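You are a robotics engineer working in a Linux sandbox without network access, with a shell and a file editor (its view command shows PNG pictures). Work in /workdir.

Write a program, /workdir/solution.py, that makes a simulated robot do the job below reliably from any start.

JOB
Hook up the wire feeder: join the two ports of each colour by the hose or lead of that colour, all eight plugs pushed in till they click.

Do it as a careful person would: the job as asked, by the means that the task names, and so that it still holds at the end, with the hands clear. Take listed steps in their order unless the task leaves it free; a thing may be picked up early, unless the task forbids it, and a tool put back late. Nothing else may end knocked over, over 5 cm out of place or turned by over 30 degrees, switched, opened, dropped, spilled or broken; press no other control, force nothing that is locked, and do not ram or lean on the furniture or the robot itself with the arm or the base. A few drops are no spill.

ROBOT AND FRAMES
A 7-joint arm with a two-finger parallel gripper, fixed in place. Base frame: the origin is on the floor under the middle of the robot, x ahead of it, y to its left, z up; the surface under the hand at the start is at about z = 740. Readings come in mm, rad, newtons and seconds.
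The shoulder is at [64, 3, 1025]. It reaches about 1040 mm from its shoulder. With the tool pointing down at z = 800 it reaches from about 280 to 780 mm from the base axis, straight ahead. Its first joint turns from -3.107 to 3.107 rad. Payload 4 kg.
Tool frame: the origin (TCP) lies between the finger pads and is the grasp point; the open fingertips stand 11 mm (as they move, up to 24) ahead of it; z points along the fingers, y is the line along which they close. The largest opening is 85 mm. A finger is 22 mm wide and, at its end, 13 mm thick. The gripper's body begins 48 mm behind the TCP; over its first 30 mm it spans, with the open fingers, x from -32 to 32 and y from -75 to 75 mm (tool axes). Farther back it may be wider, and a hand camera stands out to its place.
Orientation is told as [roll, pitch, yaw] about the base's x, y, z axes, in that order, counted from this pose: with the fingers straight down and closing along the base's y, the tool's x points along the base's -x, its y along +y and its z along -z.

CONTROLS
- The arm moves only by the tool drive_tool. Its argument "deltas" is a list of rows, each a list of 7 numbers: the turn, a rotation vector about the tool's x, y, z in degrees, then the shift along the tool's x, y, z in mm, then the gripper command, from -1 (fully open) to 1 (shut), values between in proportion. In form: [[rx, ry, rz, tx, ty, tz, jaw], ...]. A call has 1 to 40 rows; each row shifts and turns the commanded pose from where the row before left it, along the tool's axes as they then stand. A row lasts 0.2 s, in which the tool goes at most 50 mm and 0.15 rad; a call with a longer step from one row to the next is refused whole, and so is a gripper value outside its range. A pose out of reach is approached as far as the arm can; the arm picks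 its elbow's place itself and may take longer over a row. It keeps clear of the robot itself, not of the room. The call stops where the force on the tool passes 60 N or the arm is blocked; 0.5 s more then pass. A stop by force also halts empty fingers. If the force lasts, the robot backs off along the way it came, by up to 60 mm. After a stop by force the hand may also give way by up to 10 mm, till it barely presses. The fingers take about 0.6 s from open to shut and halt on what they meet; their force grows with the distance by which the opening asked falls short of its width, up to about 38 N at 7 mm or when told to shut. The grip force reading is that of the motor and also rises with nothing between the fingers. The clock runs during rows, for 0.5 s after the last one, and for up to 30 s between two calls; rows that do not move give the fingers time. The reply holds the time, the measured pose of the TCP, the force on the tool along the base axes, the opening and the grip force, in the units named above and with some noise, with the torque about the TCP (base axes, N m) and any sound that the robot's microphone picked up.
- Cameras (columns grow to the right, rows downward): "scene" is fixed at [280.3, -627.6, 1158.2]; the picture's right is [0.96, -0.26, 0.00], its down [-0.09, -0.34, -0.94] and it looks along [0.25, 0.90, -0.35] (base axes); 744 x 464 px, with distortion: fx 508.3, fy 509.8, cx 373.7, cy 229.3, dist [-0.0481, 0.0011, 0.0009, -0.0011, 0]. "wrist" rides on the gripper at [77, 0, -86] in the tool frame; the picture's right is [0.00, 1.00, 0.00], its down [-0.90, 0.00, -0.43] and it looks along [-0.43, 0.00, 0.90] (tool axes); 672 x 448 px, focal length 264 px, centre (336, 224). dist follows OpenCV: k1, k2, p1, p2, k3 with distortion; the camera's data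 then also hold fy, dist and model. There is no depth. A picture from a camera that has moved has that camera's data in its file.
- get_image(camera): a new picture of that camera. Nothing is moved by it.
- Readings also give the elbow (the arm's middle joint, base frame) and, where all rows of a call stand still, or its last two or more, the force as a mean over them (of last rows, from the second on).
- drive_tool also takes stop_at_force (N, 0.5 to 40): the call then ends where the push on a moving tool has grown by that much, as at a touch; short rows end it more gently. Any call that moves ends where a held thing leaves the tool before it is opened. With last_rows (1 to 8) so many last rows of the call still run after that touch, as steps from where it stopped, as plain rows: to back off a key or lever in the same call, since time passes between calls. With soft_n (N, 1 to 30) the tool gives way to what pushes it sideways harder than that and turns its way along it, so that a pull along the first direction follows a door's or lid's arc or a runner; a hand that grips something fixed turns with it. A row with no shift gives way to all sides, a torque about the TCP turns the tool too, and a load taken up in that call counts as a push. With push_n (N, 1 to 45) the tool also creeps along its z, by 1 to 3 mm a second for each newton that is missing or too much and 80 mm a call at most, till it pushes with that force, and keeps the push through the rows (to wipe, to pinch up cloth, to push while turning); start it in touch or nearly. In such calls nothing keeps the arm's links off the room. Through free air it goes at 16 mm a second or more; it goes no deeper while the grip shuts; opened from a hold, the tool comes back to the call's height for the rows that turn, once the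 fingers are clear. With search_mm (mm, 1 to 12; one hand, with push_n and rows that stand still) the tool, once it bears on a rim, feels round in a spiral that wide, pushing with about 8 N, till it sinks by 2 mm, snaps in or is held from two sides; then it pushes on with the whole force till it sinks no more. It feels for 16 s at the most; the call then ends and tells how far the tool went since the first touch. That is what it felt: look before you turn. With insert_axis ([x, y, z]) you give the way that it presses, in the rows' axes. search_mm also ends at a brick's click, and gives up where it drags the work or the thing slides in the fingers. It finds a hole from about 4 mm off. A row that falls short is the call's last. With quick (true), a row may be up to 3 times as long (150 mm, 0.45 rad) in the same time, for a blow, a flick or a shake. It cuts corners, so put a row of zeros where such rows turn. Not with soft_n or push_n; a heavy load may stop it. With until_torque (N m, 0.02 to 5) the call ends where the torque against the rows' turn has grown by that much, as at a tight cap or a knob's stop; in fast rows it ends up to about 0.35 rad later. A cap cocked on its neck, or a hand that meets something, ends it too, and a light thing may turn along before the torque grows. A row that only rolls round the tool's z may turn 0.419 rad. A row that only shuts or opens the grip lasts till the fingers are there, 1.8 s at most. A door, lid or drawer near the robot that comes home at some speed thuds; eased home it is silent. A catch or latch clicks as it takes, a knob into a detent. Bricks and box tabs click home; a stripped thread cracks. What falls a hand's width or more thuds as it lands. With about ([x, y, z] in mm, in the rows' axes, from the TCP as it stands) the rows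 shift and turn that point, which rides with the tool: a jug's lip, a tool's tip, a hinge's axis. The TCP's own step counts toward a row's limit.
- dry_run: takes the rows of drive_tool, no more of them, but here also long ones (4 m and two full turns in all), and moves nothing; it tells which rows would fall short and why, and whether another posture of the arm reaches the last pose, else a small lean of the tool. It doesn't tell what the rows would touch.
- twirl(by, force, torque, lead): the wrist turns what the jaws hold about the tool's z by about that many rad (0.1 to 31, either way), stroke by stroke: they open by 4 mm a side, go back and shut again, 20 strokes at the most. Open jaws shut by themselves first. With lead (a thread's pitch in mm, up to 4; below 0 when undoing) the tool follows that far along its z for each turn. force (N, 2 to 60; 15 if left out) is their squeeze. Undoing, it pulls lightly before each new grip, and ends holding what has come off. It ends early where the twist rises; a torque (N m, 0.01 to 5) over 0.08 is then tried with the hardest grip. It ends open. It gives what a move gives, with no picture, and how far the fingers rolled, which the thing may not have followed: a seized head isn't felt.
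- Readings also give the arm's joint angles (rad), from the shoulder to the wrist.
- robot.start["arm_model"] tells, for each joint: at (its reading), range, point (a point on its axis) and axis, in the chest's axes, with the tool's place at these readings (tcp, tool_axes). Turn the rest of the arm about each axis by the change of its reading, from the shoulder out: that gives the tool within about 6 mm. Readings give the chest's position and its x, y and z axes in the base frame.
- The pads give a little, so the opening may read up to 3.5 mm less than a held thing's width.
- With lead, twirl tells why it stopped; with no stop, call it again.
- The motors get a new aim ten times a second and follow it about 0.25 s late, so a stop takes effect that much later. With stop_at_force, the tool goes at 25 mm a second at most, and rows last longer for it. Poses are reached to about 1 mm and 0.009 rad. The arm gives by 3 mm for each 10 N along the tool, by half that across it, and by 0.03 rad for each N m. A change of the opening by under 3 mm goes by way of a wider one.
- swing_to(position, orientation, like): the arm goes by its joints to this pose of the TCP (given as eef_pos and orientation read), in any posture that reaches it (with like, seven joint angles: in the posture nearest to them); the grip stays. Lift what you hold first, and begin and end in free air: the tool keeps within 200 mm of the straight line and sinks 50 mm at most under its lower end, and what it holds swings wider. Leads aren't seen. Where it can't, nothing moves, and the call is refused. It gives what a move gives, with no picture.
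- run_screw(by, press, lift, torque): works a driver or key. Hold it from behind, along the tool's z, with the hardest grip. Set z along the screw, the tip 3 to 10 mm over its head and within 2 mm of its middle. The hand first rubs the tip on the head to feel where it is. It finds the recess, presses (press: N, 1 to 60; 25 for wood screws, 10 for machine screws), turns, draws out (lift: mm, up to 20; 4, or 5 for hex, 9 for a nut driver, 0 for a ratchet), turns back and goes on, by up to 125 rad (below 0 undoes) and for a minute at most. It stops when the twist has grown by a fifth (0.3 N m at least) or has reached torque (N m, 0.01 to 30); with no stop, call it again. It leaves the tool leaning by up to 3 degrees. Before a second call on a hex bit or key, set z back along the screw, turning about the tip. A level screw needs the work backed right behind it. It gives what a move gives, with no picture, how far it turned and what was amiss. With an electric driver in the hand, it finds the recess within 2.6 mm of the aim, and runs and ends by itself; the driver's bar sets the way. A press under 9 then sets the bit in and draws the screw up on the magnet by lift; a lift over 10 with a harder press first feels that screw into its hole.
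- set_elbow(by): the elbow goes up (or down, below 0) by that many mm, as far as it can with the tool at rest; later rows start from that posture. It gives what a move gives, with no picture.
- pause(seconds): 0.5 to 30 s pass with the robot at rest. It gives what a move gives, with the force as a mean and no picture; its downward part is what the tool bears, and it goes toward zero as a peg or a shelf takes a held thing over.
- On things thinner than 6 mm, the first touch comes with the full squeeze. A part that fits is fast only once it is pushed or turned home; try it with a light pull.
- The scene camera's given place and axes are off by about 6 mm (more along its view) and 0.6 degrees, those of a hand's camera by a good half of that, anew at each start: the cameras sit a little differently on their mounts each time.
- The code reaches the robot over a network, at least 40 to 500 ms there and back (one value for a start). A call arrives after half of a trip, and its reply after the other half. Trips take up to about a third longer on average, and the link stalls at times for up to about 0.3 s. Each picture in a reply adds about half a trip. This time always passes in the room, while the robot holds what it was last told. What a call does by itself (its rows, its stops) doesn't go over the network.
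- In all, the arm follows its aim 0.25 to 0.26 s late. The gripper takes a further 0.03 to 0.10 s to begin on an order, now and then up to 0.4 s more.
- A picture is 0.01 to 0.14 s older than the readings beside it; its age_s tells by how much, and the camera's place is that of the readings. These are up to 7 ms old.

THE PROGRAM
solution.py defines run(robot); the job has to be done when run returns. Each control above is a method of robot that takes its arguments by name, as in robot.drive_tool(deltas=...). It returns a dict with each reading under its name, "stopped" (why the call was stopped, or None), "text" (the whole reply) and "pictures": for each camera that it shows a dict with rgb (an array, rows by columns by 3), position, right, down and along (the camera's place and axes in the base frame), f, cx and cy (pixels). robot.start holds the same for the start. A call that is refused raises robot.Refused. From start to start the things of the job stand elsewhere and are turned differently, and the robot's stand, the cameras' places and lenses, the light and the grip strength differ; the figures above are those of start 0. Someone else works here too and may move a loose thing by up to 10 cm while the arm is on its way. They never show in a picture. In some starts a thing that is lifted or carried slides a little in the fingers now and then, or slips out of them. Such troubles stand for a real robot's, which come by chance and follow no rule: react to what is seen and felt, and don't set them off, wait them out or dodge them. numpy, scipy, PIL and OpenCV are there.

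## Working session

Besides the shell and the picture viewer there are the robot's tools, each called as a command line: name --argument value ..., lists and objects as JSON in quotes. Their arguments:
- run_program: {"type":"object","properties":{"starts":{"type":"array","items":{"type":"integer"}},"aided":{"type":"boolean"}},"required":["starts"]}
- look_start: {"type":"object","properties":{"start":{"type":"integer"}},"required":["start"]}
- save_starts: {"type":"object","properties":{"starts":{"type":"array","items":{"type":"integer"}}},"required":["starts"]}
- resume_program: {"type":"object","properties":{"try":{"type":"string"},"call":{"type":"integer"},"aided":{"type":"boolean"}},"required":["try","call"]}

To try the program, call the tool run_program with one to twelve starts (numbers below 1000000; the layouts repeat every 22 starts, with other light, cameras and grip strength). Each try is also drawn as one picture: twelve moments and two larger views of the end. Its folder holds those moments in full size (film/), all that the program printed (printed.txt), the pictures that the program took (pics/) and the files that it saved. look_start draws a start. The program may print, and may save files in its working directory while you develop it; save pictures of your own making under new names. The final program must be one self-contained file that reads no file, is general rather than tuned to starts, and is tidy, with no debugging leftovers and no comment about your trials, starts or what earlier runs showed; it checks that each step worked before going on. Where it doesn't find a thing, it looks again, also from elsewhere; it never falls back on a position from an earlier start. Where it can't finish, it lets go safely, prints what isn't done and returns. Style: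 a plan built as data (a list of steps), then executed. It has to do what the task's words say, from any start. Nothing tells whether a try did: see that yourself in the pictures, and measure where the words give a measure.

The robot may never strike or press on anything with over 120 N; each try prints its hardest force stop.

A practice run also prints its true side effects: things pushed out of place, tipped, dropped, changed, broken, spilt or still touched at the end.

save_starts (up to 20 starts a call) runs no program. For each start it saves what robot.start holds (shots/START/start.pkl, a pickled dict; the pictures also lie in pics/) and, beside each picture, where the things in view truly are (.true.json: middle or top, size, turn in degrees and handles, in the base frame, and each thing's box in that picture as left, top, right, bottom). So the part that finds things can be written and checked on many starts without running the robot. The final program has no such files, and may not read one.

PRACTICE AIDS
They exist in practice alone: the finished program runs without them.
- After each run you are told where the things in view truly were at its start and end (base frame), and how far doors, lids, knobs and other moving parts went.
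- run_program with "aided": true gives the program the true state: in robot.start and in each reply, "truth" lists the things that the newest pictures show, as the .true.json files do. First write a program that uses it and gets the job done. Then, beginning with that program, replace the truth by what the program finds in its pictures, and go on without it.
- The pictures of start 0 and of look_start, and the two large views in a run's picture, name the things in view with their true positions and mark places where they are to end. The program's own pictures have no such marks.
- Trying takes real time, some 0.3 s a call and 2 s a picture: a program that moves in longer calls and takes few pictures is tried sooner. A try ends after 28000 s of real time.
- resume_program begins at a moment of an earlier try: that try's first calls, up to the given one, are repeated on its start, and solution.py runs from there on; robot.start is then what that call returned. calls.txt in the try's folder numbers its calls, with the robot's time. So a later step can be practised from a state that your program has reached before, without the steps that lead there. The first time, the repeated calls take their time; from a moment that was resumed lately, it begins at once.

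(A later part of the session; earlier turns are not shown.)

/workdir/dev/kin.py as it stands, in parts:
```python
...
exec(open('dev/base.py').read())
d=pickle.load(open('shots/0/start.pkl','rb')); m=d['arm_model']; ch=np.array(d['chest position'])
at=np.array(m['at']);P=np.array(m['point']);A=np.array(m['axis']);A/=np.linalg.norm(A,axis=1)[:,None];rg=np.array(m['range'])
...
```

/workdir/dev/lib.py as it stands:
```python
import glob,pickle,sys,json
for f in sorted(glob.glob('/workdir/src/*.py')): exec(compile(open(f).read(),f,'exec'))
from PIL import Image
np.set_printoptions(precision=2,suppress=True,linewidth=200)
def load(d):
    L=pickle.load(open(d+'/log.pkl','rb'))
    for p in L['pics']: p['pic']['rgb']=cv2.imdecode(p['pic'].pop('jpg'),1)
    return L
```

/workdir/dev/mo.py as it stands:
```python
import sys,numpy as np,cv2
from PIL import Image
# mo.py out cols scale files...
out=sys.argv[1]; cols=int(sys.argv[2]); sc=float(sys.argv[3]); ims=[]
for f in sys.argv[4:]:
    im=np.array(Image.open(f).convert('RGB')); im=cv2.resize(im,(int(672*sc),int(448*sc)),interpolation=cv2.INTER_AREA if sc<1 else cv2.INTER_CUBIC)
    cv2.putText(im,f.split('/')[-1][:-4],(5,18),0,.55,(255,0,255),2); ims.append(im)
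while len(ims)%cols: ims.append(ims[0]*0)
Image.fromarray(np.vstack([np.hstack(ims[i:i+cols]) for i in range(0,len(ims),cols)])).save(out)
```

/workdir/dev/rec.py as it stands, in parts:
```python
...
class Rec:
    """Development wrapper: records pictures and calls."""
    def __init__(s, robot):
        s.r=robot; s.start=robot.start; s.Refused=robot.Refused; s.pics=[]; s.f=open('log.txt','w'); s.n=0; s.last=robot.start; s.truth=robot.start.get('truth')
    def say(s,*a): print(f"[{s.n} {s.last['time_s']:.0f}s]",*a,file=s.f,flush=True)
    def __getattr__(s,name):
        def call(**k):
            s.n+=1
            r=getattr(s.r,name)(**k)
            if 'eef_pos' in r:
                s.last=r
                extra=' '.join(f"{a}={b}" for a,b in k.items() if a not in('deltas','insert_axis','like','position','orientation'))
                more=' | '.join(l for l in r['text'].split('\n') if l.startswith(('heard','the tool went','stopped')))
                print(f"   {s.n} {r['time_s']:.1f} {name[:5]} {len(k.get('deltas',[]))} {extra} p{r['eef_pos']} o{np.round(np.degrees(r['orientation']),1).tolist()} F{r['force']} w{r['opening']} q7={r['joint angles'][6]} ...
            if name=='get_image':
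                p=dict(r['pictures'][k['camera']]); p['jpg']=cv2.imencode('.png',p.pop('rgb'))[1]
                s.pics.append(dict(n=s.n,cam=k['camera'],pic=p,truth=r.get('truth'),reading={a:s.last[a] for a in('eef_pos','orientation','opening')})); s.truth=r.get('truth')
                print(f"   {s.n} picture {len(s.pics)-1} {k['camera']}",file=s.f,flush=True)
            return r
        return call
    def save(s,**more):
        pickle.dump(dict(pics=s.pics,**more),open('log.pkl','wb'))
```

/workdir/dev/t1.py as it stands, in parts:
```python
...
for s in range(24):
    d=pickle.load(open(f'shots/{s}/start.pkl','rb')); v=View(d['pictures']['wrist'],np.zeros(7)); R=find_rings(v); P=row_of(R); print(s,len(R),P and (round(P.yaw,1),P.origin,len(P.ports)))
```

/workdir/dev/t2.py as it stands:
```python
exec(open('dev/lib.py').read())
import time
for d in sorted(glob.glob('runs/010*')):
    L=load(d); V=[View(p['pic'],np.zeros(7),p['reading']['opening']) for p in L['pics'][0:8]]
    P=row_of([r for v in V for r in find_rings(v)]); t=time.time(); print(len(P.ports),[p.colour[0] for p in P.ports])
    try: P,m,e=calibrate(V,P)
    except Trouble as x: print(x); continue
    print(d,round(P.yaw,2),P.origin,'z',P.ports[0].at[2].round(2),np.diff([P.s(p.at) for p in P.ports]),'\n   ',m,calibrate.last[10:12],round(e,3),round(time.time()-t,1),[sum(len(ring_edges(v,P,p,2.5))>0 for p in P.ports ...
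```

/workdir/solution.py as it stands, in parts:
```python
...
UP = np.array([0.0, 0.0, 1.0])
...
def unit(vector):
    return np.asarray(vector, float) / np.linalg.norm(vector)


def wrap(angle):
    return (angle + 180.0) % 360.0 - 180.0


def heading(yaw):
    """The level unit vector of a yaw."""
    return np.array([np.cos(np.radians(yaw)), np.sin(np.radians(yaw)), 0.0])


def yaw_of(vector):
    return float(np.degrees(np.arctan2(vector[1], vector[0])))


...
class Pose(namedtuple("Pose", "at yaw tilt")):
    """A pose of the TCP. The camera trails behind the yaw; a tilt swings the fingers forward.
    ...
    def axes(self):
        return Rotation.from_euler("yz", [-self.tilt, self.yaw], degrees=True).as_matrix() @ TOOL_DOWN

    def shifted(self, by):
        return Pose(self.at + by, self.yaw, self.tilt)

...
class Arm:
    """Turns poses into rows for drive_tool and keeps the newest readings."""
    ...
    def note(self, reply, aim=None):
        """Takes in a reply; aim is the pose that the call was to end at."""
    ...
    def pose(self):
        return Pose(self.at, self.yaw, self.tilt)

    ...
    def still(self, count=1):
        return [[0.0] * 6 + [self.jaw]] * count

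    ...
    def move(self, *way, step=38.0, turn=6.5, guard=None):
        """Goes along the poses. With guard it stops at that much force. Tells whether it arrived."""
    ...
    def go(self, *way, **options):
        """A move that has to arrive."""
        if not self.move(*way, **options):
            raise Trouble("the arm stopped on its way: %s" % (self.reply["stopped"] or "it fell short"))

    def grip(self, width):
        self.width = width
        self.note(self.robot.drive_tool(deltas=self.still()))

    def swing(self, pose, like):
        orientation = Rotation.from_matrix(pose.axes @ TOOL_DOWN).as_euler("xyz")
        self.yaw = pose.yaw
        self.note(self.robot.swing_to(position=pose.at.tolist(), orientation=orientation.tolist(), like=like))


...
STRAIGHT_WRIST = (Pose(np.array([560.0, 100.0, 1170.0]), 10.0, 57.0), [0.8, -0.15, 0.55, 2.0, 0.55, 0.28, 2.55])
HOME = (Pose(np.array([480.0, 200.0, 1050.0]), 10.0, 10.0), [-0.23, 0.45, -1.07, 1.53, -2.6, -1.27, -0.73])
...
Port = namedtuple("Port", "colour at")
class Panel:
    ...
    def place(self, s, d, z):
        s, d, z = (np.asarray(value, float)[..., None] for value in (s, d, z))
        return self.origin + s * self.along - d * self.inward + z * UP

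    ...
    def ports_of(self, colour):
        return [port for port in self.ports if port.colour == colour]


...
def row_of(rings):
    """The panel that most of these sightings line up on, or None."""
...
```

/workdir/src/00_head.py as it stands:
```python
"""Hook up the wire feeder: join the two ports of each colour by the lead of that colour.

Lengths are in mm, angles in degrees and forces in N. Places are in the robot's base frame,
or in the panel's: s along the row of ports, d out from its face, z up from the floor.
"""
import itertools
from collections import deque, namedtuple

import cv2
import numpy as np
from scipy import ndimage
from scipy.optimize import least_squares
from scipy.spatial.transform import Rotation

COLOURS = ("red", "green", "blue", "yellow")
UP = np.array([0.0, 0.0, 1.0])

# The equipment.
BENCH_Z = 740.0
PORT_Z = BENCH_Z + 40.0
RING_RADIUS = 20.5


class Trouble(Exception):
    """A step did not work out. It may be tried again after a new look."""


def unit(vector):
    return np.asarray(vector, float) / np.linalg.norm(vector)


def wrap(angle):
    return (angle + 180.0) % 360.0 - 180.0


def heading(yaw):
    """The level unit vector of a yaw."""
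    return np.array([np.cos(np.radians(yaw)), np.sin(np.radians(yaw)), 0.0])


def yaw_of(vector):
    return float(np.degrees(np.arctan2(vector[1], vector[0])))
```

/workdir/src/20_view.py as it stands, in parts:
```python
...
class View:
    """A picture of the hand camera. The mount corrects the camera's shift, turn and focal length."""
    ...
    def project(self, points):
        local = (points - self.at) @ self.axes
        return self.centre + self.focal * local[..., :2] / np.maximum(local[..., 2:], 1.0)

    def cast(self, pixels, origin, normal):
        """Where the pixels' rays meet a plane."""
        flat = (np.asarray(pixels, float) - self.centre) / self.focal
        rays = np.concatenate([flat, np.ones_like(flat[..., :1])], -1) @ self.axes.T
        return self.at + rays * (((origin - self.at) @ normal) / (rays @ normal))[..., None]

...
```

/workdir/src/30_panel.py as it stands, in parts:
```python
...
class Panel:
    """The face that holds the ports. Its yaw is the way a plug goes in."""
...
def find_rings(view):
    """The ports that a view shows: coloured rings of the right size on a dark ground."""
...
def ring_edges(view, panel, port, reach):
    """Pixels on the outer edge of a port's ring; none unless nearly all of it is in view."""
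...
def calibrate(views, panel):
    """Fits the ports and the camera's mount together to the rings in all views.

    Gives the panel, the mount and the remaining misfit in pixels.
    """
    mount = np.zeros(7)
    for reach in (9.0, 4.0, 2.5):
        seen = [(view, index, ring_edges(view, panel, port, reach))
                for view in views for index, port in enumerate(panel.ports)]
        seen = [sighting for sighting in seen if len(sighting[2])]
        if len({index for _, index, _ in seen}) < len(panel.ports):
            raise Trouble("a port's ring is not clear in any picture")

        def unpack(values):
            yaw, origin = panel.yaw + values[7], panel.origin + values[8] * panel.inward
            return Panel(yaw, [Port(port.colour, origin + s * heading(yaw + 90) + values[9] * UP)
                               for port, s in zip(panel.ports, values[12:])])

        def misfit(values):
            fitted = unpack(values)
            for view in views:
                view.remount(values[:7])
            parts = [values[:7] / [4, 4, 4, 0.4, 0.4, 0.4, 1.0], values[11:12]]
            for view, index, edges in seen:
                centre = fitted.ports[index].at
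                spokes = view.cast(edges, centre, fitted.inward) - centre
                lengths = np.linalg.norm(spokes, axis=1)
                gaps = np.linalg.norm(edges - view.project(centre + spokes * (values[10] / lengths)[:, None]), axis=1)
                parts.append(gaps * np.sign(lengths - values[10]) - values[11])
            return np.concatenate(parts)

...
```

```bash
cd /workdir && python3 - <<'E'
import pickle,numpy as np
for s in range(0,24,3):
    d=pickle.load(open(f'shots/{s}/start.pkl','rb')); m=d['arm_model']; print(s,d['chest position'],np.round(m['point'][:2],0).tolist(),d['eef_pos'],m['range'][6])
s=open('src/30_panel.py').read()
s=s.replace('''        seen = [(view, index, ring_edges(view, panel, port, reach))
                for view in views for index, port in enumerate(panel.ports)]
        seen = [sighting for sighting in seen if len(sighting[2])]
        if len({index for _, index, _ in seen}) < len(panel.ports):
            raise Trouble("a port's ring is not clear in any picture")
''','''        edges = [[(view, ring_edges(view, panel, port, reach)) for view in views] for port in panel.ports]
        edges = [[(view, pixels) for view, pixels in sightings if len(pixels)] for sightings in edges]
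        ports = [port for port, sightings in zip(panel.ports, edges) if sightings]
        if sorted(port.colour for port in ports) != sorted(2 * COLOURS):
            raise Trouble("two ports of each colour are not in sight")
        panel = Panel(panel.yaw, ports)
        seen = [(view, index, pixels) for index, sightings in enumerate(filter(None, edges))
                for view, pixels in sightings]
''')
s=s.replace('''            for view, index, edges in seen:
                centre = fitted.ports[index].at
                spokes = view.cast(edges, centre, fitted.inward) - centre
                lengths = np.linalg.norm(spokes, axis=1)
                gaps = np.linalg.norm(edges - view.project(centre + spokes * (values[10] / lengths)[:, None]), axis=1)
''','''            for view, index, pixels in seen:
                centre = fitted.ports[index].at
                spokes = view.cast(pixels, centre, fitted.inward) - centre
                lengths = np.linalg.norm(spokes, axis=1)
                gaps = np.linalg.norm(pixels - view.project(centre + spokes * (values[10] / lengths)[:, None]), axis=1)
''')
open('src/30_panel.py','w').write(s)
s=open('src/00_head.py').read().replace('RING_RADIUS = 20.5','RING_RADIUS = 20.0'); open('src/00_head.py','w').write(s)
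E
python3 dev/t2.py
python3 - <<'E'
exec(open('/workdir/dev/lib.py').read())
import os; os.chdir('/workdir')
L=load('runs/010_start21'); V=[View(p['pic'],np.zeros(7),p['reading']['opening']) for p in L['pics'][0:8]]
for v in V: print([(r.colour[0],r.at[:2].round().tolist()) for r in find_rings(v) if r.colour=='blue'])
E
```

```text
0 [-0.1, 0.0, 1024.8] [[60.0, 0.0, -128.0], [64.0, 3.0, 0.0]] [459.9, -13.9, 1019.1] [-3.05433, 3.05433]
3 [0.2, -0.1, 1024.7] [[60.0, 0.0, -128.0], [58.0, -5.0, 0.0]] [442.4, 124.6, 1045.4] [-3.05433, 3.05433]
6 [0.1, -0.0, 1024.7] [[60.0, 0.0, -128.0], [65.0, -2.0, 0.0]] [219.4, 358.2, 1118.2] [-3.05433, 3.05433]
9 [0.0, -0.1, 1024.8] [[60.0, 0.0, -128.0], [57.0, -4.0, 0.0]] [458.3, 39.1, 1058.7] [-3.05433, 3.05433]
12 [-0.0, 0.1, 1024.8] [[60.0, 0.0, -128.0], [65.0, -3.0, 0.0]] [270.6, 372.0, 1017.9] [-3.05433, 3.05433]
15 [0.1, 0.0, 1024.7] [[60.0, 0.0, -128.0], [61.0, -5.0, 0.0]] [477.0, 237.1, 1095.0] [-3.05433, 3.05433]
18 [-0.2, -0.1, 1024.9] [[60.0, 0.0, -128.0], [64.0, -3.0, 0.0]] [302.8, 346.1, 1042.2] [-3.05433, 3.05433]
21 [-0.3, 0.2, 1024.7] [[60.0, 0.0, -128.0], [64.0, -4.0, 0.0]] [407.8, 306.3, 1100.6] [-3.05433, 3.05433]
8 ['y', 'g', 'g', 'y', 'b', 'r', 'r', 'b']
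runs/010_start1 -0.02 [651.93 199.11   0.  ] z 779.83 [79.95 73.16 57.9  57.99 57.96 78.09 59.7 ] 
    [-1.7  -0.83  1.23  0.01  0.37  0.02  0.15] [19.83  0.53] 0.17 4.6 [7, 5, 3, 3, 2, 4, 3, 2]
8 ['y', 'g', 'g', 'y', 'b', 'r', 'r', 'b']
runs/010_start11 -0.01 [651.54 198.5    0.  ] z 779.86 [79.9  73.19 57.82 57.96 57.92 78.18 60.07] 
    [-5.2  -1.2  -2.26 -0.45  0.28  0.06  0.44] [19.9   0.19] 0.11 3.2 [7, 5, 3, 3, 2, 4, 3, 2]
9 ['y', 'g', 'g', 'y', 'b', 'r', 'r', 'b', 'b']
runs/010_start21 45.02 [532.55 318.21   0.  ] z 780.22 [80.1  73.25 57.88 57.87 57.95 77.72 59.94] 
    [ 1.54 -0.62  3.73 -0.04  0.3  -0.45 -0.22] [19.81  0.49] 0.164 2.8 [7, 4, 4, 1, 3, 3, 4, 1]
8 ['y', 'g', 'g', 'y', 'b', 'r', 'r', 'b']
runs/010_start6 45.03 [532.58 318.49   0.  ] z 780.61 [79.95 73.19 57.95 57.98 58.04 77.87 60.22] 
    [-0.71  1.84  1.74 -0.29  0.35 -0.08  0.19] [19.87  0.36] 0.124 2.7 [7, 5, 3, 3, 2, 4, 3, 2]
[('b', [514.0, 339.0])]
[]
[]
[('b', [363.0, 507.0])]
[]
[('b', [516.0, 343.0])]
[('b', [517.0, 337.0])]
[('b', [375.0, 485.0]), ('b', [520.0, 337.0])]
```

```bash
cd /workdir && cat > dev/x.py <<'E'
def camera_pose(at,yaw,tilt):
    p=Pose(np.zeros(3),yaw,tilt); return Pose(at-p.axes@[77,0,-86],yaw,tilt)
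def run(robot):
    robot=Rec(robot)
    try: body(X(robot))
    except Exception as e:
        import traceback; robot.say(traceback.format_exc()); print('EXC',repr(e))
    finally: robot.save()
class X:
    def __init__(s,robot):
        s.robot=robot; s.arm=arm=Arm(robot); s.mount=np.zeros(7); s.say=robot.say
        np.set_printoptions(precision=1,suppress=True,linewidth=200)
        arm.swing(*STRAIGHT_WRIST); arm.swing(*HOME)
        arm.go(Pose(np.array([420.,190,1000]),20,20))
        P=row_of(find_rings(s.look()))
        yaw=45*round(P.yaw/45); o=np.array([532.5,318.4,0]) if yaw else np.array([652.,199,0])
        cols='yellow green green yellow blue red red blue'.split(); S=np.cumsum([0,80,73.2,58,58,58,78,60]); S-=S.mean()
        s.P=Panel(yaw,[Port(c,o+a*heading(yaw+90)+780*UP) for c,a in zip(cols,S)])
    def look(s): return View(s.robot.get_image(camera='wrist')['pictures']['wrist'],s.mount,s.arm.opening)
    def plugs(s,col,cam='scene'):
        T=s.robot.get_image(camera=cam)['truth']
        r=[]
        for t in T:
            if 'plug' in t['name'] and t['name'].startswith(col):
                c=np.array(t['centre']); r.append((c,t['yaw']+90,t['tilt']))
        s.say(col,'TCP',s.sd(s.arm.at),round(s.arm.yaw-s.P.yaw),'plugs',[(s.sd(c),round(wrap(y-s.P.yaw)),t) for c,y,t in r])
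        return r
    def sd(s,c): return (round(s.P.s(c)),round(s.P.d(c)),round(c[2]))
    def grasp(s,c,yaw):
        arm=s.arm; az=yaw_of(c-[60,0,0]); yaw=az+30+wrap(yaw-az-30); c=c-4.5*heading(yaw)
        p=Pose(c,yaw,10); p=p.shifted(-18*p.axes[:,2]); arm.width=32
        arm.go(arm.pose._replace(at=arm.at*[1,1,0]+max(arm.at[2],900)*UP),p.shifted(130*UP),p.shifted(12*UP)); arm.go(p.shifted(8*UP))
        arm.move(p.shifted(-8*UP),guard=3,step=2)
        arm.go(arm.pose.shifted(2.5*UP)); arm.grip(0)
        s.hold=arm.axes.T@(c*[1,1,0]+749*UP-arm.at); s.say('hold',s.hold,arm.opening)
    def held(s,at,yaw,tilt=10):
        p=Pose(at,yaw,tilt); return p.shifted(-p.axes@s.hold)
    def insert(s,port):
        arm=s.arm; P=s.P; yaw=P.yaw+360*round((arm.yaw-P.yaw)/360)
        seat=s.held(port.at-18.5*P.inward,yaw); pre=seat.shifted(-24*P.inward)
        arm.go(pre.shifted(40*UP-10*P.inward),pre); arm.go(pre); arm.go(pre)
        arm.move(seat.shifted(6*P.inward),guard=25,step=3)
        s.say('depth',P.d(arm.at)-P.d(seat.at),arm.reply.get('heard'))
        if not arm.reply.get('heard'):
            arm.go(arm.pose.shifted(-3*P.inward))
            arm.note(s.robot.drive_tool(deltas=arm.still(3),push_n=22,search_mm=4,insert_axis=(arm.axes.T@P.inward).tolist()))
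            s.say('search',P.d(arm.at)-P.d(seat.at),arm.reply.get('heard'))
        arm.go(arm.pose.shifted(-0.5*P.inward)); arm.grip(32); arm.go(arm.pose.shifted(60*UP-10*P.inward),arm.pose.shifted(150*UP-60*P.inward))
E
cat > dev/e8.py <<'E'
def body(x):
    arm,P=x.arm,x.P
    for col,side in [('yellow',-1),('green',-1)]:
        pl=sorted(x.plugs(col),key=lambda p:side*P.s(p[0]))
        (c,yaw,_),(t,_,_)=pl; L=np.linalg.norm(c-t); u=unit(c-t)
        x.grasp(c,yaw); yaw=arm.yaw
        for h in [100,200,250,300,350,400]:
            if h>L+30: break
            l=max(70,np.sqrt(max(L*L-(h+30)**2,0))) if h>100 else L-15
            arm.go(x.held(t+u*l+h*UP,yaw),step=25); x.robot.pause(seconds=1); x.plugs(col)
        port=[p for p in P.ports_of(col)][1]; sp=P.s(port.at); top=arm.at[2]
        T=P.place(sp+side*(L-110),160,749); u=unit((port.at-60*P.inward-T)*[1,1,0]); y=yaw_of(u)
        arm.go(x.held(T+70*u+(top-749-18)*UP,y),step=25); x.robot.pause(seconds=1); x.plugs(col)
        l=np.linalg.norm((port.at-60*P.inward-T)[:2])
        arm.go(x.held(T+.45*l*u+(L-70)*UP,y),step=25); x.plugs(col)
        arm.go(x.held(T+.8*l*u+(L*.55)*UP,(y+P.yaw)/2),step=25); x.plugs(col)
        arm.go(x.held(port.at-60*P.inward+70*UP,P.yaw),step=25); x.plugs(col)
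        x.insert(port); x.say('target',x.sd(T)); x.plugs(col)
E
cat src/*.py dev/rec.py dev/x.py dev/e8.py > solution.py
```

```text
(no output)
```

run_program --starts '[0,5]' --aided true

```text
start 0: the program ran to its end; ended at 122 s after 85 calls; force stops 0; side effects: none; picture: runs/011_start0/film.png
truly, at the start (base frame, mm): red water hose middle [627.0, 301.0, 744.0]; red hose plug middle [643.0, 462.0, 749.0], turned -1.0 degrees; red hose plug middle [585.0, 144.0, 749.0], turned 160.0 degrees; blue water hose middle [542.0, 497.0, 744.0]; blue hose plug middle [587.0, 685.0, 749.0], turned -8.0 degrees; blue hose plug middle [533.0, 305.0, 749.0], turned 177.0 degrees; green gas hose middle [515.0, 43.0, 744.0]; green hose plug middle [483.0, 203.0, 749.0], turned 13.0 degrees; green hose plug middle [556.0, -114.0, 749.0], turned -167.0 degrees; yellow control lead middle [442.0, 26.0, 744.0]; yellow plug middle [413.0, 216.0, 749.0], turned 13.0 degrees; yellow plug middle [503.0, -158.0, 749.0], turned -167.0 degrees
truly, at the end (base frame, mm): red water hose middle [627.0, 301.0, 744.0]; red hose plug middle [643.0, 462.0, 749.0], turned -1.0 degrees; red hose plug middle [585.0, 144.0, 749.0], turned 160.0 degrees; blue water hose middle [542.0, 497.0, 744.0]; blue hose plug middle [587.0, 685.0, 749.0], turned -8.0 degrees; blue hose plug middle [533.0, 305.0, 749.0], turned 177.0 degrees; green gas hose middle [506.0, 47.0, 756.0]; green hose plug middle [637.0, 113.0, 780.0], turned -89.0 degrees; green hose plug middle [427.0, -89.0, 749.0], turned 158.0 degrees; yellow control lead middle [523.0, 82.0, 755.0]; yellow plug middle [637.0, 171.0, 780.0], turned -89.0 degrees; yellow plug middle [558.0,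 -84.0, 749.0], turned -158.0 degrees

start 5: the program ran to its end; ended at 160 s after 83 calls; force stops 0; side effects: none; picture: runs/011_start5/film.png
truly, at the start (base frame, mm): red water hose middle [579.0, 393.0, 744.0]; red hose plug middle [597.0, 554.0, 749.0], turned -4.0 degrees; red hose plug middle [571.0, 230.0, 749.0], turned 176.0 degrees; blue water hose middle [424.0, 337.0, 744.0]; blue hose plug middle [478.0, 522.0, 749.0], turned -11.0 degrees; blue hose plug middle [402.0, 145.0, 749.0], turned 169.0 degrees; green gas hose middle [600.0, -13.0, 744.0]; green hose plug middle [583.0, 149.0, 749.0], turned 8.0 degrees; green hose plug middle [626.0, -173.0, 749.0], turned -172.0 degrees; yellow control lead middle [449.0, 35.0, 744.0]; yellow plug middle [514.0, 217.0, 749.0], turned -15.0 degrees; yellow plug middle [416.0, -155.0, 749.0], turned 165.0 degrees
truly, at the end (base frame, mm): red water hose middle [579.0, 393.0, 744.0]; red hose plug middle [597.0, 554.0, 749.0], turned -4.0 degrees; red hose plug middle [571.0, 230.0, 749.0], turned 176.0 degrees; blue water hose middle [424.0, 337.0, 744.0]; blue hose plug middle [478.0, 522.0, 749.0], turned -11.0 degrees; blue hose plug middle [402.0, 145.0, 749.0], turned 169.0 degrees; green gas hose middle [517.0, 37.0, 757.0]; green hose plug middle [637.0, 113.0, 780.0], turned -90.0 degrees; green hose plug middle [463.0, -109.0, 749.0], turned 171.0 degrees; yellow control lead middle [492.0, 91.0, 755.0]; yellow plug middle [637.0, 171.0, 780.0], turned -90.0 degrees; yellow plug middle [447.0, -82.0, 749.0], turned 173.0 degrees
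```

```bash
cd /workdir && grep -h '^\[' runs/011_start0/log.txt runs/011_start5/log.txt | sed 's/np.float64//g'; python3 dev/mo.py v/m.png 4 0.6 $(ls runs/011_start0/pics/*scene.png | sed -n '3,14p')
```

```text
[5 18s] yellow TCP (-9, 231, 999) 20 plugs [((17, 239, 749), 103, 90), ((-357, 149, 749), -77, 90)]
[10 28s] hold [ 2.2 -1.2 17.8] 18.0
[13 31s] yellow TCP (-1, 235, 865) 103 plugs [((5, 237, 847), 103, 90), ((-201, 321, 568), -113, 22)]
[16 35s] yellow TCP (-59, 222, 967) 103 plugs [((-53, 223, 949), 103, 90), ((-128, 324, 633), -115, 16)]
[19 38s] yellow TCP (-101, 211, 1017) 103 plugs [((-95, 213, 999), 103, 90), ((-170, 322, 686), -112, 21)]
[22 41s] yellow TCP (-164, 196, 1067) 103 plugs [((-158, 197, 1049), 103, 90), ((-330, 296, 757), -113, 29)]
[25 45s] yellow TCP (-290, 165, 1115) 103 plugs [((-285, 166, 1097), 103, 90), ((-383, 182, 769), -94, 18)]
[28 48s] yellow TCP (-291, 166, 1167) 103 plugs [((-285, 168, 1148), 103, 90), ((-394, 138, 817), -88, 4)]
[31 52s] yellow TCP (-238, 138, 1167) 70 plugs [((-232, 136, 1149), 71, 90), ((-335, 167, 817), -121, 5)]
[33 54s] yellow TCP (-178, 118, 1082) 70 plugs [((-173, 117, 1064), 70, 90), ((-245, 132, 765), -113, 39)]
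[35 56s] yellow TCP (-80, 80, 979) 35 plugs [((-77, 75, 961), 36, 90), ((-226, 148, 753), -172, 72)]
[37 58s] yellow TCP (-26, 61, 867) 0 plugs [((-26, 55, 849), 0, 90), ((-288, 166, 753), -95, 73)]
[41 64s] depth 0.6518486161796773 snap
[44 69s] target (-302, 160, 749)
[45 69s] yellow TCP (-28, 77, 948) 0 plugs [((-28, 15, 780), 0, 90), ((-134, 354, 680), 176, 31)]
[46 69s] green TCP (-28, 77, 948) 0 plugs [((4, 169, 749), 103, 90), ((-313, 96, 749), -78, 90)]
[51 79s] hold [-1.   1.7 18.8] 18.1
[54 82s] green TCP (-11, 163, 868) 103 plugs [((-3, 165, 849), 103, 90), ((-299, 98, 749), -79, 89)]
[57 86s] green TCP (-94, 148, 967) 103 plugs [((-85, 150, 949), 103, 90), ((-296, 90, 751), -57, 79)]
[60 89s] green TCP (-155, 129, 1017) 103 plugs [((-147, 131, 998), 103, 90), ((-336, 71, 768), -73, 26)]
[63 93s] green TCP (-250, 109, 1070) 103 plugs [((-242, 111, 1052), 103, 90), ((-367, 92, 789), -82, 3)]
[66 96s] green TCP (-248, 110, 1120) 103 plugs [((-241, 112, 1101), 103, 90), ((-365, 91, 838), -81, 3)]
[69 99s] green TCP (-241, 131, 1119) 65 plugs [((-233, 128, 1101), 65, 90), ((-330, 179, 834), -119, 4)]
[71 101s] green TCP (-208, 113, 1021) 65 plugs [((-201, 109, 1003), 65, 90), ((-322, 178, 768), -119, 20)]
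[73 103s] green TCP (-133, 85, 946) 33 plugs [((-129, 78, 927), 33, 90), ((-340, 189, 756), -107, 62)]
[75 105s] green TCP (-87, 64, 870) 0 plugs [((-87, 56, 852), 0, 90), ((-287, 211, 750), -96, 84)]
[79 111s] depth 14.70363982610013 None
[81 118s] search -1.3963601738998932 snap
[84 122s] target (-301, 160, 749)
[85 122s] green TCP (-84, 78, 949) 0 plugs [((-86, 15, 780), 1, 90), ((-288, 225, 749), -112, 90)]
[5 29s] yellow TCP (-11, 235, 1001) 20 plugs [((18, 138, 749), 75, 90), ((-354, 236, 749), -105, 90)]
[10 41s] hold [ 1.6  1.5 18.2] 17.9
[13 45s] yellow TCP (-1, 141, 869) 75 plugs [((5, 140, 851), 75, 90), ((-348, 236, 749), -105, 90)]
[16 50s] yellow TCP (-57, 156, 967) 75 plugs [((-51, 154, 949), 75, 90), ((-362, 237, 753), -104, 72)]
[19 54s] yellow TCP (-99, 167, 1021) 75 plugs [((-93, 166, 1002), 75, 90), ((-364, 244, 760), -106, 55)]
[22 59s] yellow TCP (-168, 185, 1066) 75 plugs [((-162, 184, 1048), 75, 90), ((-375, 248, 768), -100, 23)]
[25 64s] yellow TCP (-288, 217, 1118) 75 plugs [((-283, 216, 1100), 75, 90), ((-387, 263, 770), -115, 8)]
[28 68s] yellow TCP (-286, 218, 1167) 75 plugs [((-281, 216, 1148), 75, 90), ((-386, 259, 817), -115, 6)]
[31 73s] yellow TCP (-239, 134, 1164) 70 plugs [((-234, 132, 1146), 70, 90), ((-347, 195, 818), -121, 7)]
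[33 76s] yellow TCP (-180, 114, 1084) 70 plugs [((-175, 112, 1065), 70, 90), ((-299, 171, 768), -115, 23)]
[35 79s] yellow TCP (-83, 84, 978) 35 plugs [((-79, 79, 959), 35, 90), ((-269, 187, 753), -125, 72)]
[37 82s] yellow TCP (-31, 60, 869) 0 plugs [((-31, 55, 851), 0, 90), ((-268, 185, 749), -81, 90)]
[41 90s] depth 0.1118931852457763 snap
[44 96s] target (-302, 160, 749)
[45 96s] yellow TCP (-26, 79, 948) 0 plugs [((-28, 14, 780), 0, 90), ((-275, 210, 749), -97, 90)]
[46 96s] green TCP (-26, 79, 948) 0 plugs [((-50, 69, 749), 98, 90), ((-372, 26, 749), -82, 90)]
[51 109s] hold [ 0.9  1.5 18.1] 17.8
[54 114s] green TCP (-69, 64, 868) 98 plugs [((-63, 65, 849), 98, 90), ((-363, 19, 749), -83, 90)]
[57 119s] green TCP (-147, 55, 967) 98 plugs [((-141, 56, 949), 98, 90), ((-389, 15, 761), -77, 51)]
[60 123s] green TCP (-210, 46, 1014) 98 plugs [((-203, 47, 996), 98, 90), ((-402, 15, 768), -78, 26)]
[63 128s] green TCP (-304, 36, 1069) 98 plugs [((-298, 37, 1051), 98, 90), ((-402, 31, 784), -83, 5)]
[66 132s] green TCP (-303, 34, 1118) 98 plugs [((-297, 35, 1099), 98, 90), ((-419, 25, 836), -82, 2)]
[69 137s] green TCP (-240, 131, 1118) 65 plugs [((-234, 128, 1100), 65, 90), ((-344, 169, 836), -112, 2)]
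[71 140s] green TCP (-207, 110, 1023) 65 plugs [((-201, 108, 1005), 65, 90), ((-316, 171, 768), -114, 21)]
[73 143s] green TCP (-134, 82, 943) 33 plugs [((-131, 76, 925), 33, 90), ((-345, 183, 756), -105, 64)]
[75 146s] green TCP (-86, 61, 868) 0 plugs [((-86, 55, 851), 0, 90), ((-288, 184, 749), -87, 89)]
[79 154s] depth 0.015440399205431277 snap
[82 159s] target (-301, 160, 749)
[83 159s] green TCP (-85, 80, 948) 0 plugs [((-86, 15, 780), 0, 90), ((-308, 189, 749), -99, 90)]
```

View /workdir/v/m.png

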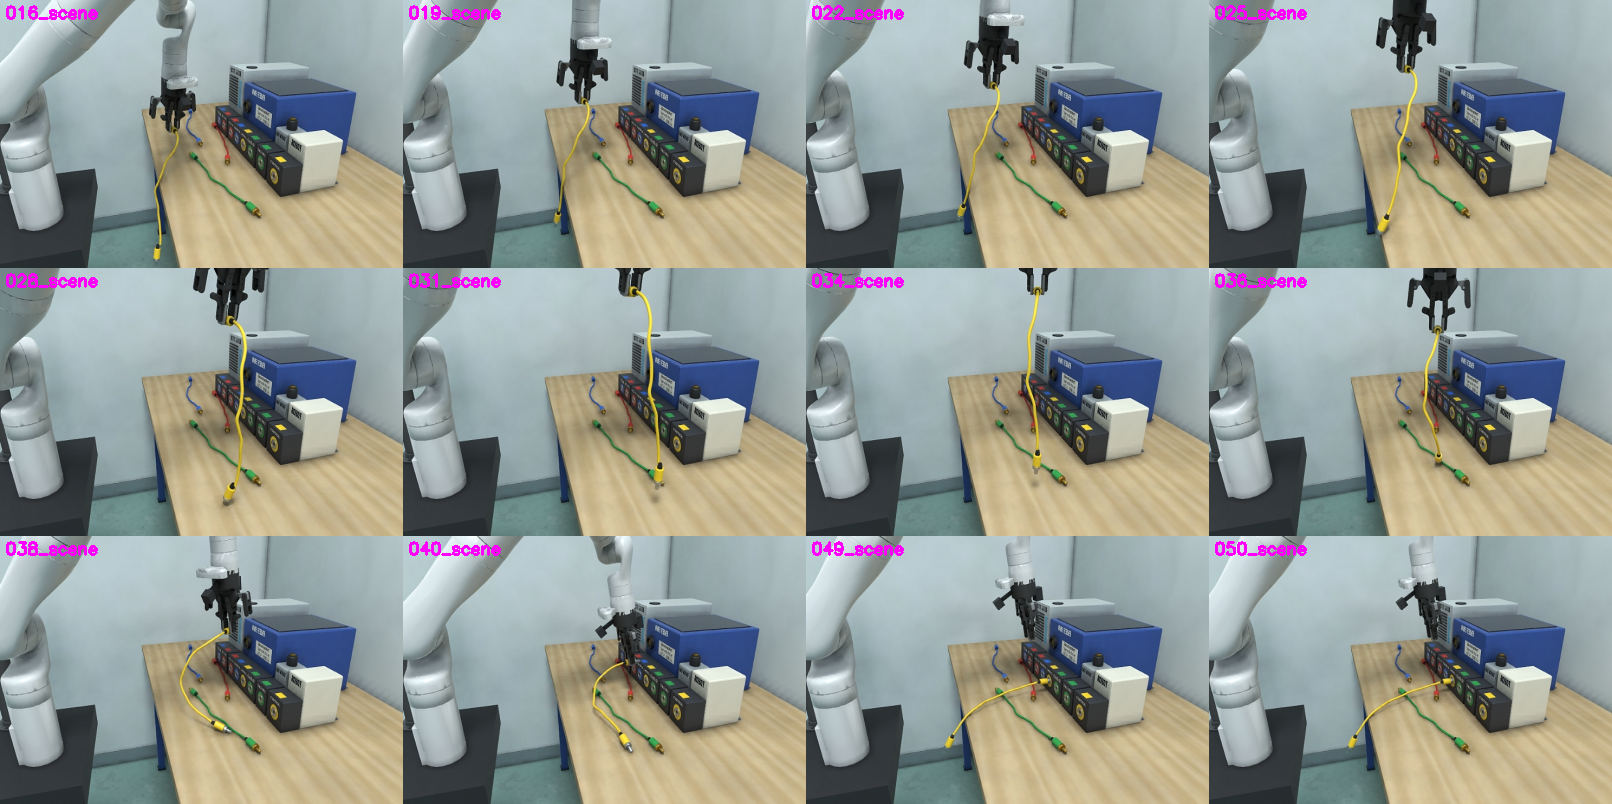

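```bash
cd /workdir && ls runs/011_start0/film; sed -n 1,20p runs/011_start0/log.txt | cut -c1-200;  python3 dev/mo.py v/m.png 4 0.6 $(ls runs/011_start0/film/* | head -12)
```

```text
00_0s.png
01_24s.png
02_35s.png
03_45s.png
04_54s.png
05_64s.png
06_69s.png
07_82s.png
08_93s.png
09_101s.png
10_111s.png
11_122s.png
   1 4.4 swing 0  p[560.1, 99.8, 1170.2] o[0.0, -56.7, 9.9] F[0.6, 0.0, 0.0] w85.1 q7=2.571 
   2 16.8 swing 0  p[479.9, 199.7, 1050.0] o[-0.2, -10.1, 10.3] F[-0.1, 0.0, -0.6] w85.1 q7=-0.707 
   3 18.2 drive 4  p[420.8, 189.6, 998.9] o[0.1, -20.0, 19.8] F[0.4, 0.2, 0.2] w85.1 q7=-0.607 
   4 picture 0 wrist
   5 picture 1 scene
[5 18s] yellow TCP (-9, 231, 999) 20 plugs [((17, 239, 749), 103, 90), ((-357, 149, 749), -77, 90)]
   6 22.9 drive 19  p[414.8, 208.3, 780.3] o[0.2, -10.1, 102.7] F[0.3, 0.5, -0.4] w31.4 q7=0.387 
   7 23.9 drive 2  p[414.3, 208.4, 775.9] o[0.2, -10.1, 102.7] F[0.6, 0.1, 0.1] w31.4 q7=0.38 
   8 25.9 drive 10 stop_at_force=3 p[413.6, 210.0, 765.1] o[0.0, -10.0, 103.0] F[-0.9, 0.8, 0.5] w31.4 q7=0.358 stopped in row 7: the force on the tool changed by as much as was asked; the commanded p
   9 26.9 drive 2  p[413.0, 210.3, 766.9] o[-0.1, -10.0, 103.0] F[0.3, 0.0, 0.0] w31.4 q7=0.358 
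   10 27.9 drive 1  p[413.0, 210.4, 766.9] o[-0.1, -10.0, 103.0] F[-0.4, 0.0, -0.1] w18.0 q7=0.358 
[10 28s] hold [ 2.2 -1.2 17.8] 18.0
   11 29.7 drive 6  p[416.9, 198.0, 865.3] o[-0.1, -10.0, 103.0] F[0.3, 0.1, -0.2] w18.0 q7=0.532 
   12 31.2 pause 0 seconds=1 p[416.8, 198.1, 864.9] o[0.0, -10.0, 102.9] F[0.6, -0.1, -1.0] w18.0 q7=0.532 
   13 picture 2 scene
[13 31s] yellow TCP (-1, 235, 865) 103 plugs [((5, 237, 847), 103, 90), ((-201, 321, 568), -113, 22)]
   14 33.1 drive 6  p[430.5, 140.4, 967.3] o[-0.1, -10.0, 102.9] F[1.3, -0.4, -0.5] w18.0 q7=0.754 
   15 34.7 pause 0 seconds=1 p[430.4, 140.5, 967.1] o[-0.1, -10.0, 102.9] F[-0.5, 0.0, -0.8] w18.0 q7=0.754 
   16 picture 3 scene
[16 35s] yellow TCP (-59, 222, 967) 103 plugs [((-53, 223, 949), 103, 90), ((-128, 324, 633), -115, 16)]
```

View /workdir/v/m.png

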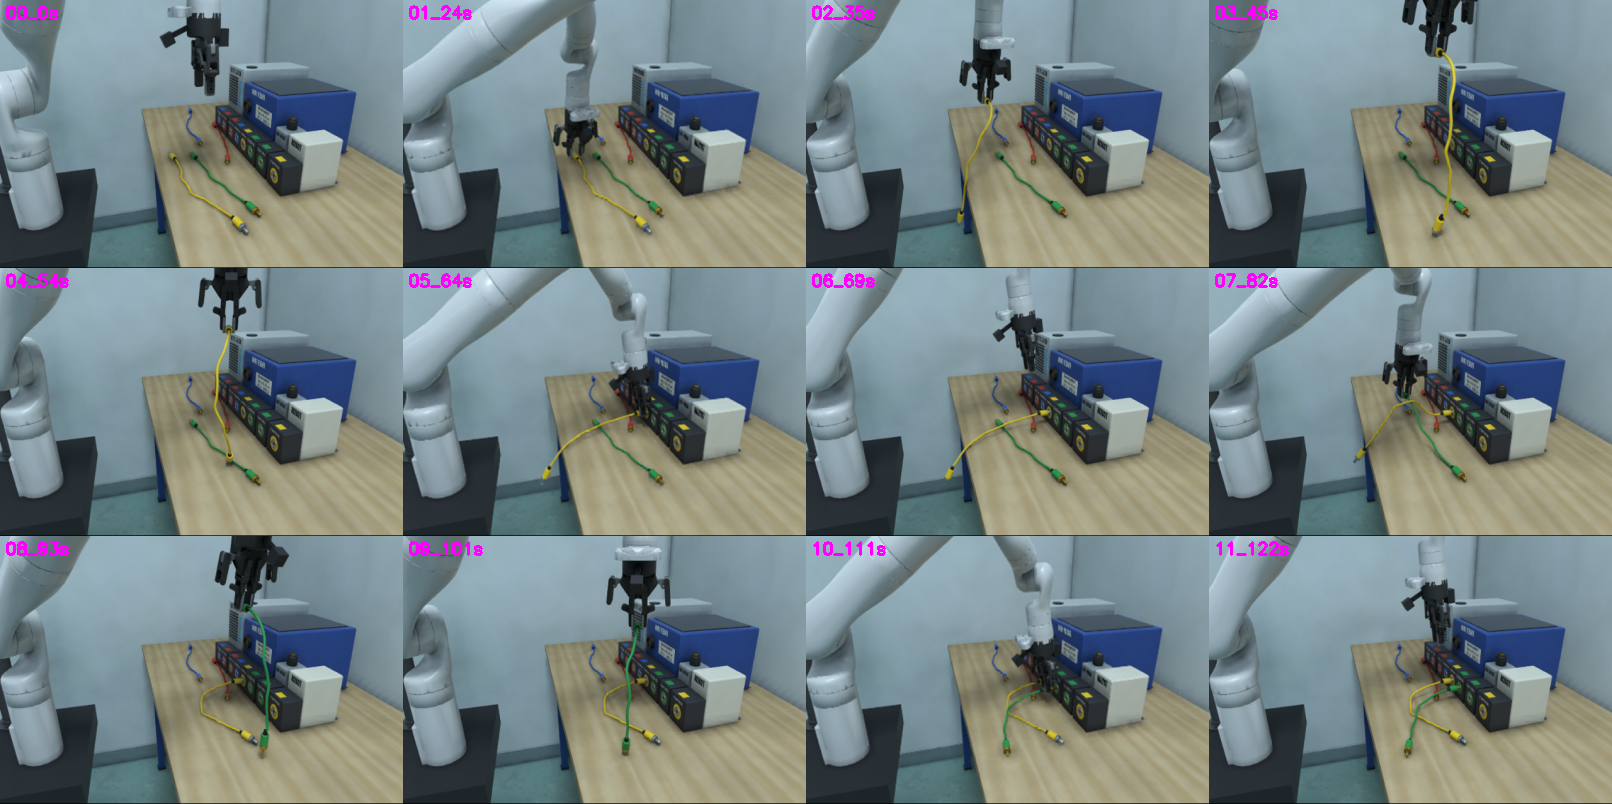

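```bash
cd /workdir && python3 - <<'E'
s=open('dev/x.py').read()
s=s.replace('''        arm.swing(*STRAIGHT_WRIST); arm.swing(*HOME)
        arm.go(Pose(np.array([420.,190,1000]),20,20))
        P=row_of(find_rings(s.look()))
        yaw=45*round(P.yaw/45);''','''        if robot.start['time_s']<1:
            arm.swing(*STRAIGHT_WRIST); arm.swing(*HOME)
            arm.go(Pose(np.array([420.,190,1000]),20,20))
            yaw=45*round(row_of(find_rings(s.look())).yaw/45)
        else: yaw=0; arm.width=0 if arm.opening<20 else arm.opening
        s.hold=np.array([0,0,18.])
        pass;''')
open('dev/x.py','w').write(s)
E
cat > dev/e9.py <<'E'
def body(x):
    arm,P=x.arm,x.P
    x.plugs('yellow'); p=arm.pose
    for h in range(10,101,10):
        arm.go(p.shifted(h*UP-.15*h*heading(arm.yaw))); x.plugs('yellow')
    for k in range(3):
        x.robot.pause(seconds=2); x.plugs('yellow')
E
cat src/*.py dev/rec.py dev/x.py dev/e9.py > solution.py
```

```text
(no output)
```

resume_program --try "011_start0" --call 10 --aided true

```text
start 0: the program ran to its end; ended at 47 s after 27 calls; force stops 0; side effects: hu yellow lead a is still touched; picture: runs/012_start0/film.png
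truly, at the start (base frame, mm): red water hose middle [627.0, 301.0, 744.0]; red hose plug middle [643.0, 462.0, 749.0], turned -1.0 degrees; red hose plug middle [585.0, 144.0, 749.0], turned 160.0 degrees; blue water hose middle [542.0, 497.0, 744.0]; blue hose plug middle [587.0, 685.0, 749.0], turned -8.0 degrees; blue hose plug middle [533.0, 305.0, 749.0], turned 177.0 degrees; green gas hose middle [515.0, 43.0, 744.0]; green hose plug middle [483.0, 203.0, 749.0], turned 13.0 degrees; green hose plug middle [556.0, -114.0, 749.0], turned -167.0 degrees; yellow control lead middle [442.0, 26.0, 744.0]; yellow plug middle [413.0, 216.0, 749.0], turned 13.0 degrees; yellow plug middle [503.0, -158.0, 749.0], turned -167.0 degrees
truly, at the end (base frame, mm): red water hose middle [627.0, 301.0, 744.0]; red hose plug middle [643.0, 462.0, 749.0], turned -1.0 degrees; red hose plug middle [585.0, 144.0, 749.0], turned 160.0 degrees; blue water hose middle [542.0, 497.0, 744.0]; blue hose plug middle [587.0, 685.0, 749.0], turned -8.0 degrees; blue hose plug middle [533.0, 305.0, 749.0], turned 177.0 degrees; green gas hose middle [515.0, 43.0, 744.0]; green hose plug middle [483.0, 203.0, 749.0], turned 13.0 degrees; green hose plug middle [556.0, -114.0, 749.0], turned -167.0 degrees; yellow control lead middle [436.0, 19.0, 791.0]; yellow plug middle [415.0, 201.0, 849.0], turned 13.0 degrees; yellow plug middle [479.0, -163.0, 749.0], turned -168.0 degrees
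```

```bash
cd /workdir && grep -h '^\[' runs/012_start0/log.txt | sed 's/np.float64//g'; tail -3 runs/011_start0/calls.txt; sed -n 9,14p runs/011_start0/calls.txt
```

```text
[1 28s] yellow TCP (11, 239, 767) 103 plugs [((17, 241, 749), 103, 90), ((-357, 149, 749), -77, 90)]
[3 29s] yellow TCP (10, 238, 777) 103 plugs [((16, 240, 759), 103, 90), ((-357, 149, 749), -77, 90)]
[5 30s] yellow TCP (9, 238, 787) 103 plugs [((15, 239, 770), 103, 90), ((-357, 149, 749), -77, 90)]
[7 31s] yellow TCP (7, 237, 798) 103 plugs [((13, 239, 779), 103, 90), ((-358, 148, 749), -77, 90)]
[9 32s] yellow TCP (6, 237, 808) 103 plugs [((12, 238, 789), 103, 90), ((-358, 147, 749), -79, 90)]
[11 34s] yellow TCP (3, 237, 817) 103 plugs [((9, 238, 799), 103, 90), ((-361, 148, 749), -77, 90)]
[13 35s] yellow TCP (3, 238, 826) 103 plugs [((8, 239, 808), 103, 90), ((-361, 148, 749), -77, 90)]
[15 36s] yellow TCP (1, 237, 837) 103 plugs [((7, 239, 819), 103, 90), ((-361, 148, 749), -77, 90)]
[17 37s] yellow TCP (0, 237, 848) 103 plugs [((6, 238, 830), 103, 90), ((-360, 150, 749), -75, 90)]
[19 38s] yellow TCP (-1, 236, 857) 103 plugs [((5, 237, 839), 103, 90), ((-359, 153, 749), -75, 90)]
[21 39s] yellow TCP (-4, 236, 867) 103 plugs [((2, 237, 849), 103, 90), ((-360, 161, 749), -76, 90)]
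[23 42s] yellow TCP (-4, 236, 867) 103 plugs [((2, 237, 849), 103, 90), ((-362, 173, 749), -78, 90)]
[25 44s] yellow TCP (-4, 236, 867) 103 plugs [((2, 237, 849), 103, 90), ((-362, 173, 749), -78, 90)]
[27 47s] yellow TCP (-4, 236, 867) 103 plugs [((2, 237, 849), 103, 90), ((-362, 173, 749), -78, 90)]
83 119.8 s drive_tool
84 121.5 s drive_tool
85 121.6 s get_image
9 26.9 s drive_tool
10 27.9 s drive_tool
11 29.7 s drive_tool
12 31.2 s pause
13 31.3 s get_image
14 33.1 s drive_tool
```

```bash
cd /workdir && python3 - <<'E'
import pickle,cv2,numpy as np,glob
from PIL import Image
for r in ['006_start0','007_start0']:
    print(r,[f.split('/')[-1] for f in sorted(glob.glob(f'runs/{r}/pics/*wrist.png'))])
E
python3 dev/mo.py v/m.png 3 0.8 $(ls runs/010_start6/pics/*wrist.png | tail -3) $(ls runs/007_start0/pics/*wrist.png | tail -6)
```

```text
006_start0 ['000_wrist.png', '004_wrist.png', '012_wrist.png', '015_wrist.png', '018_wrist.png', '020_wrist.png', '022_wrist.png', '030_wrist.png', '039_wrist.png', '041_wrist.png']
007_start0 ['000_wrist.png', '009_wrist.png', '020_wrist.png', '026_wrist.png', '033_wrist.png', '045_wrist.png', '053_wrist.png', '059_wrist.png', '070_wrist.png', '076_wrist.png', '083_wrist.png', '094_wrist.png', '101_wrist.png', '108_wrist.png', '118_wrist.png', '124_wrist.png', '130_wrist.png', '141_wrist.png', '148_wrist.png']
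```

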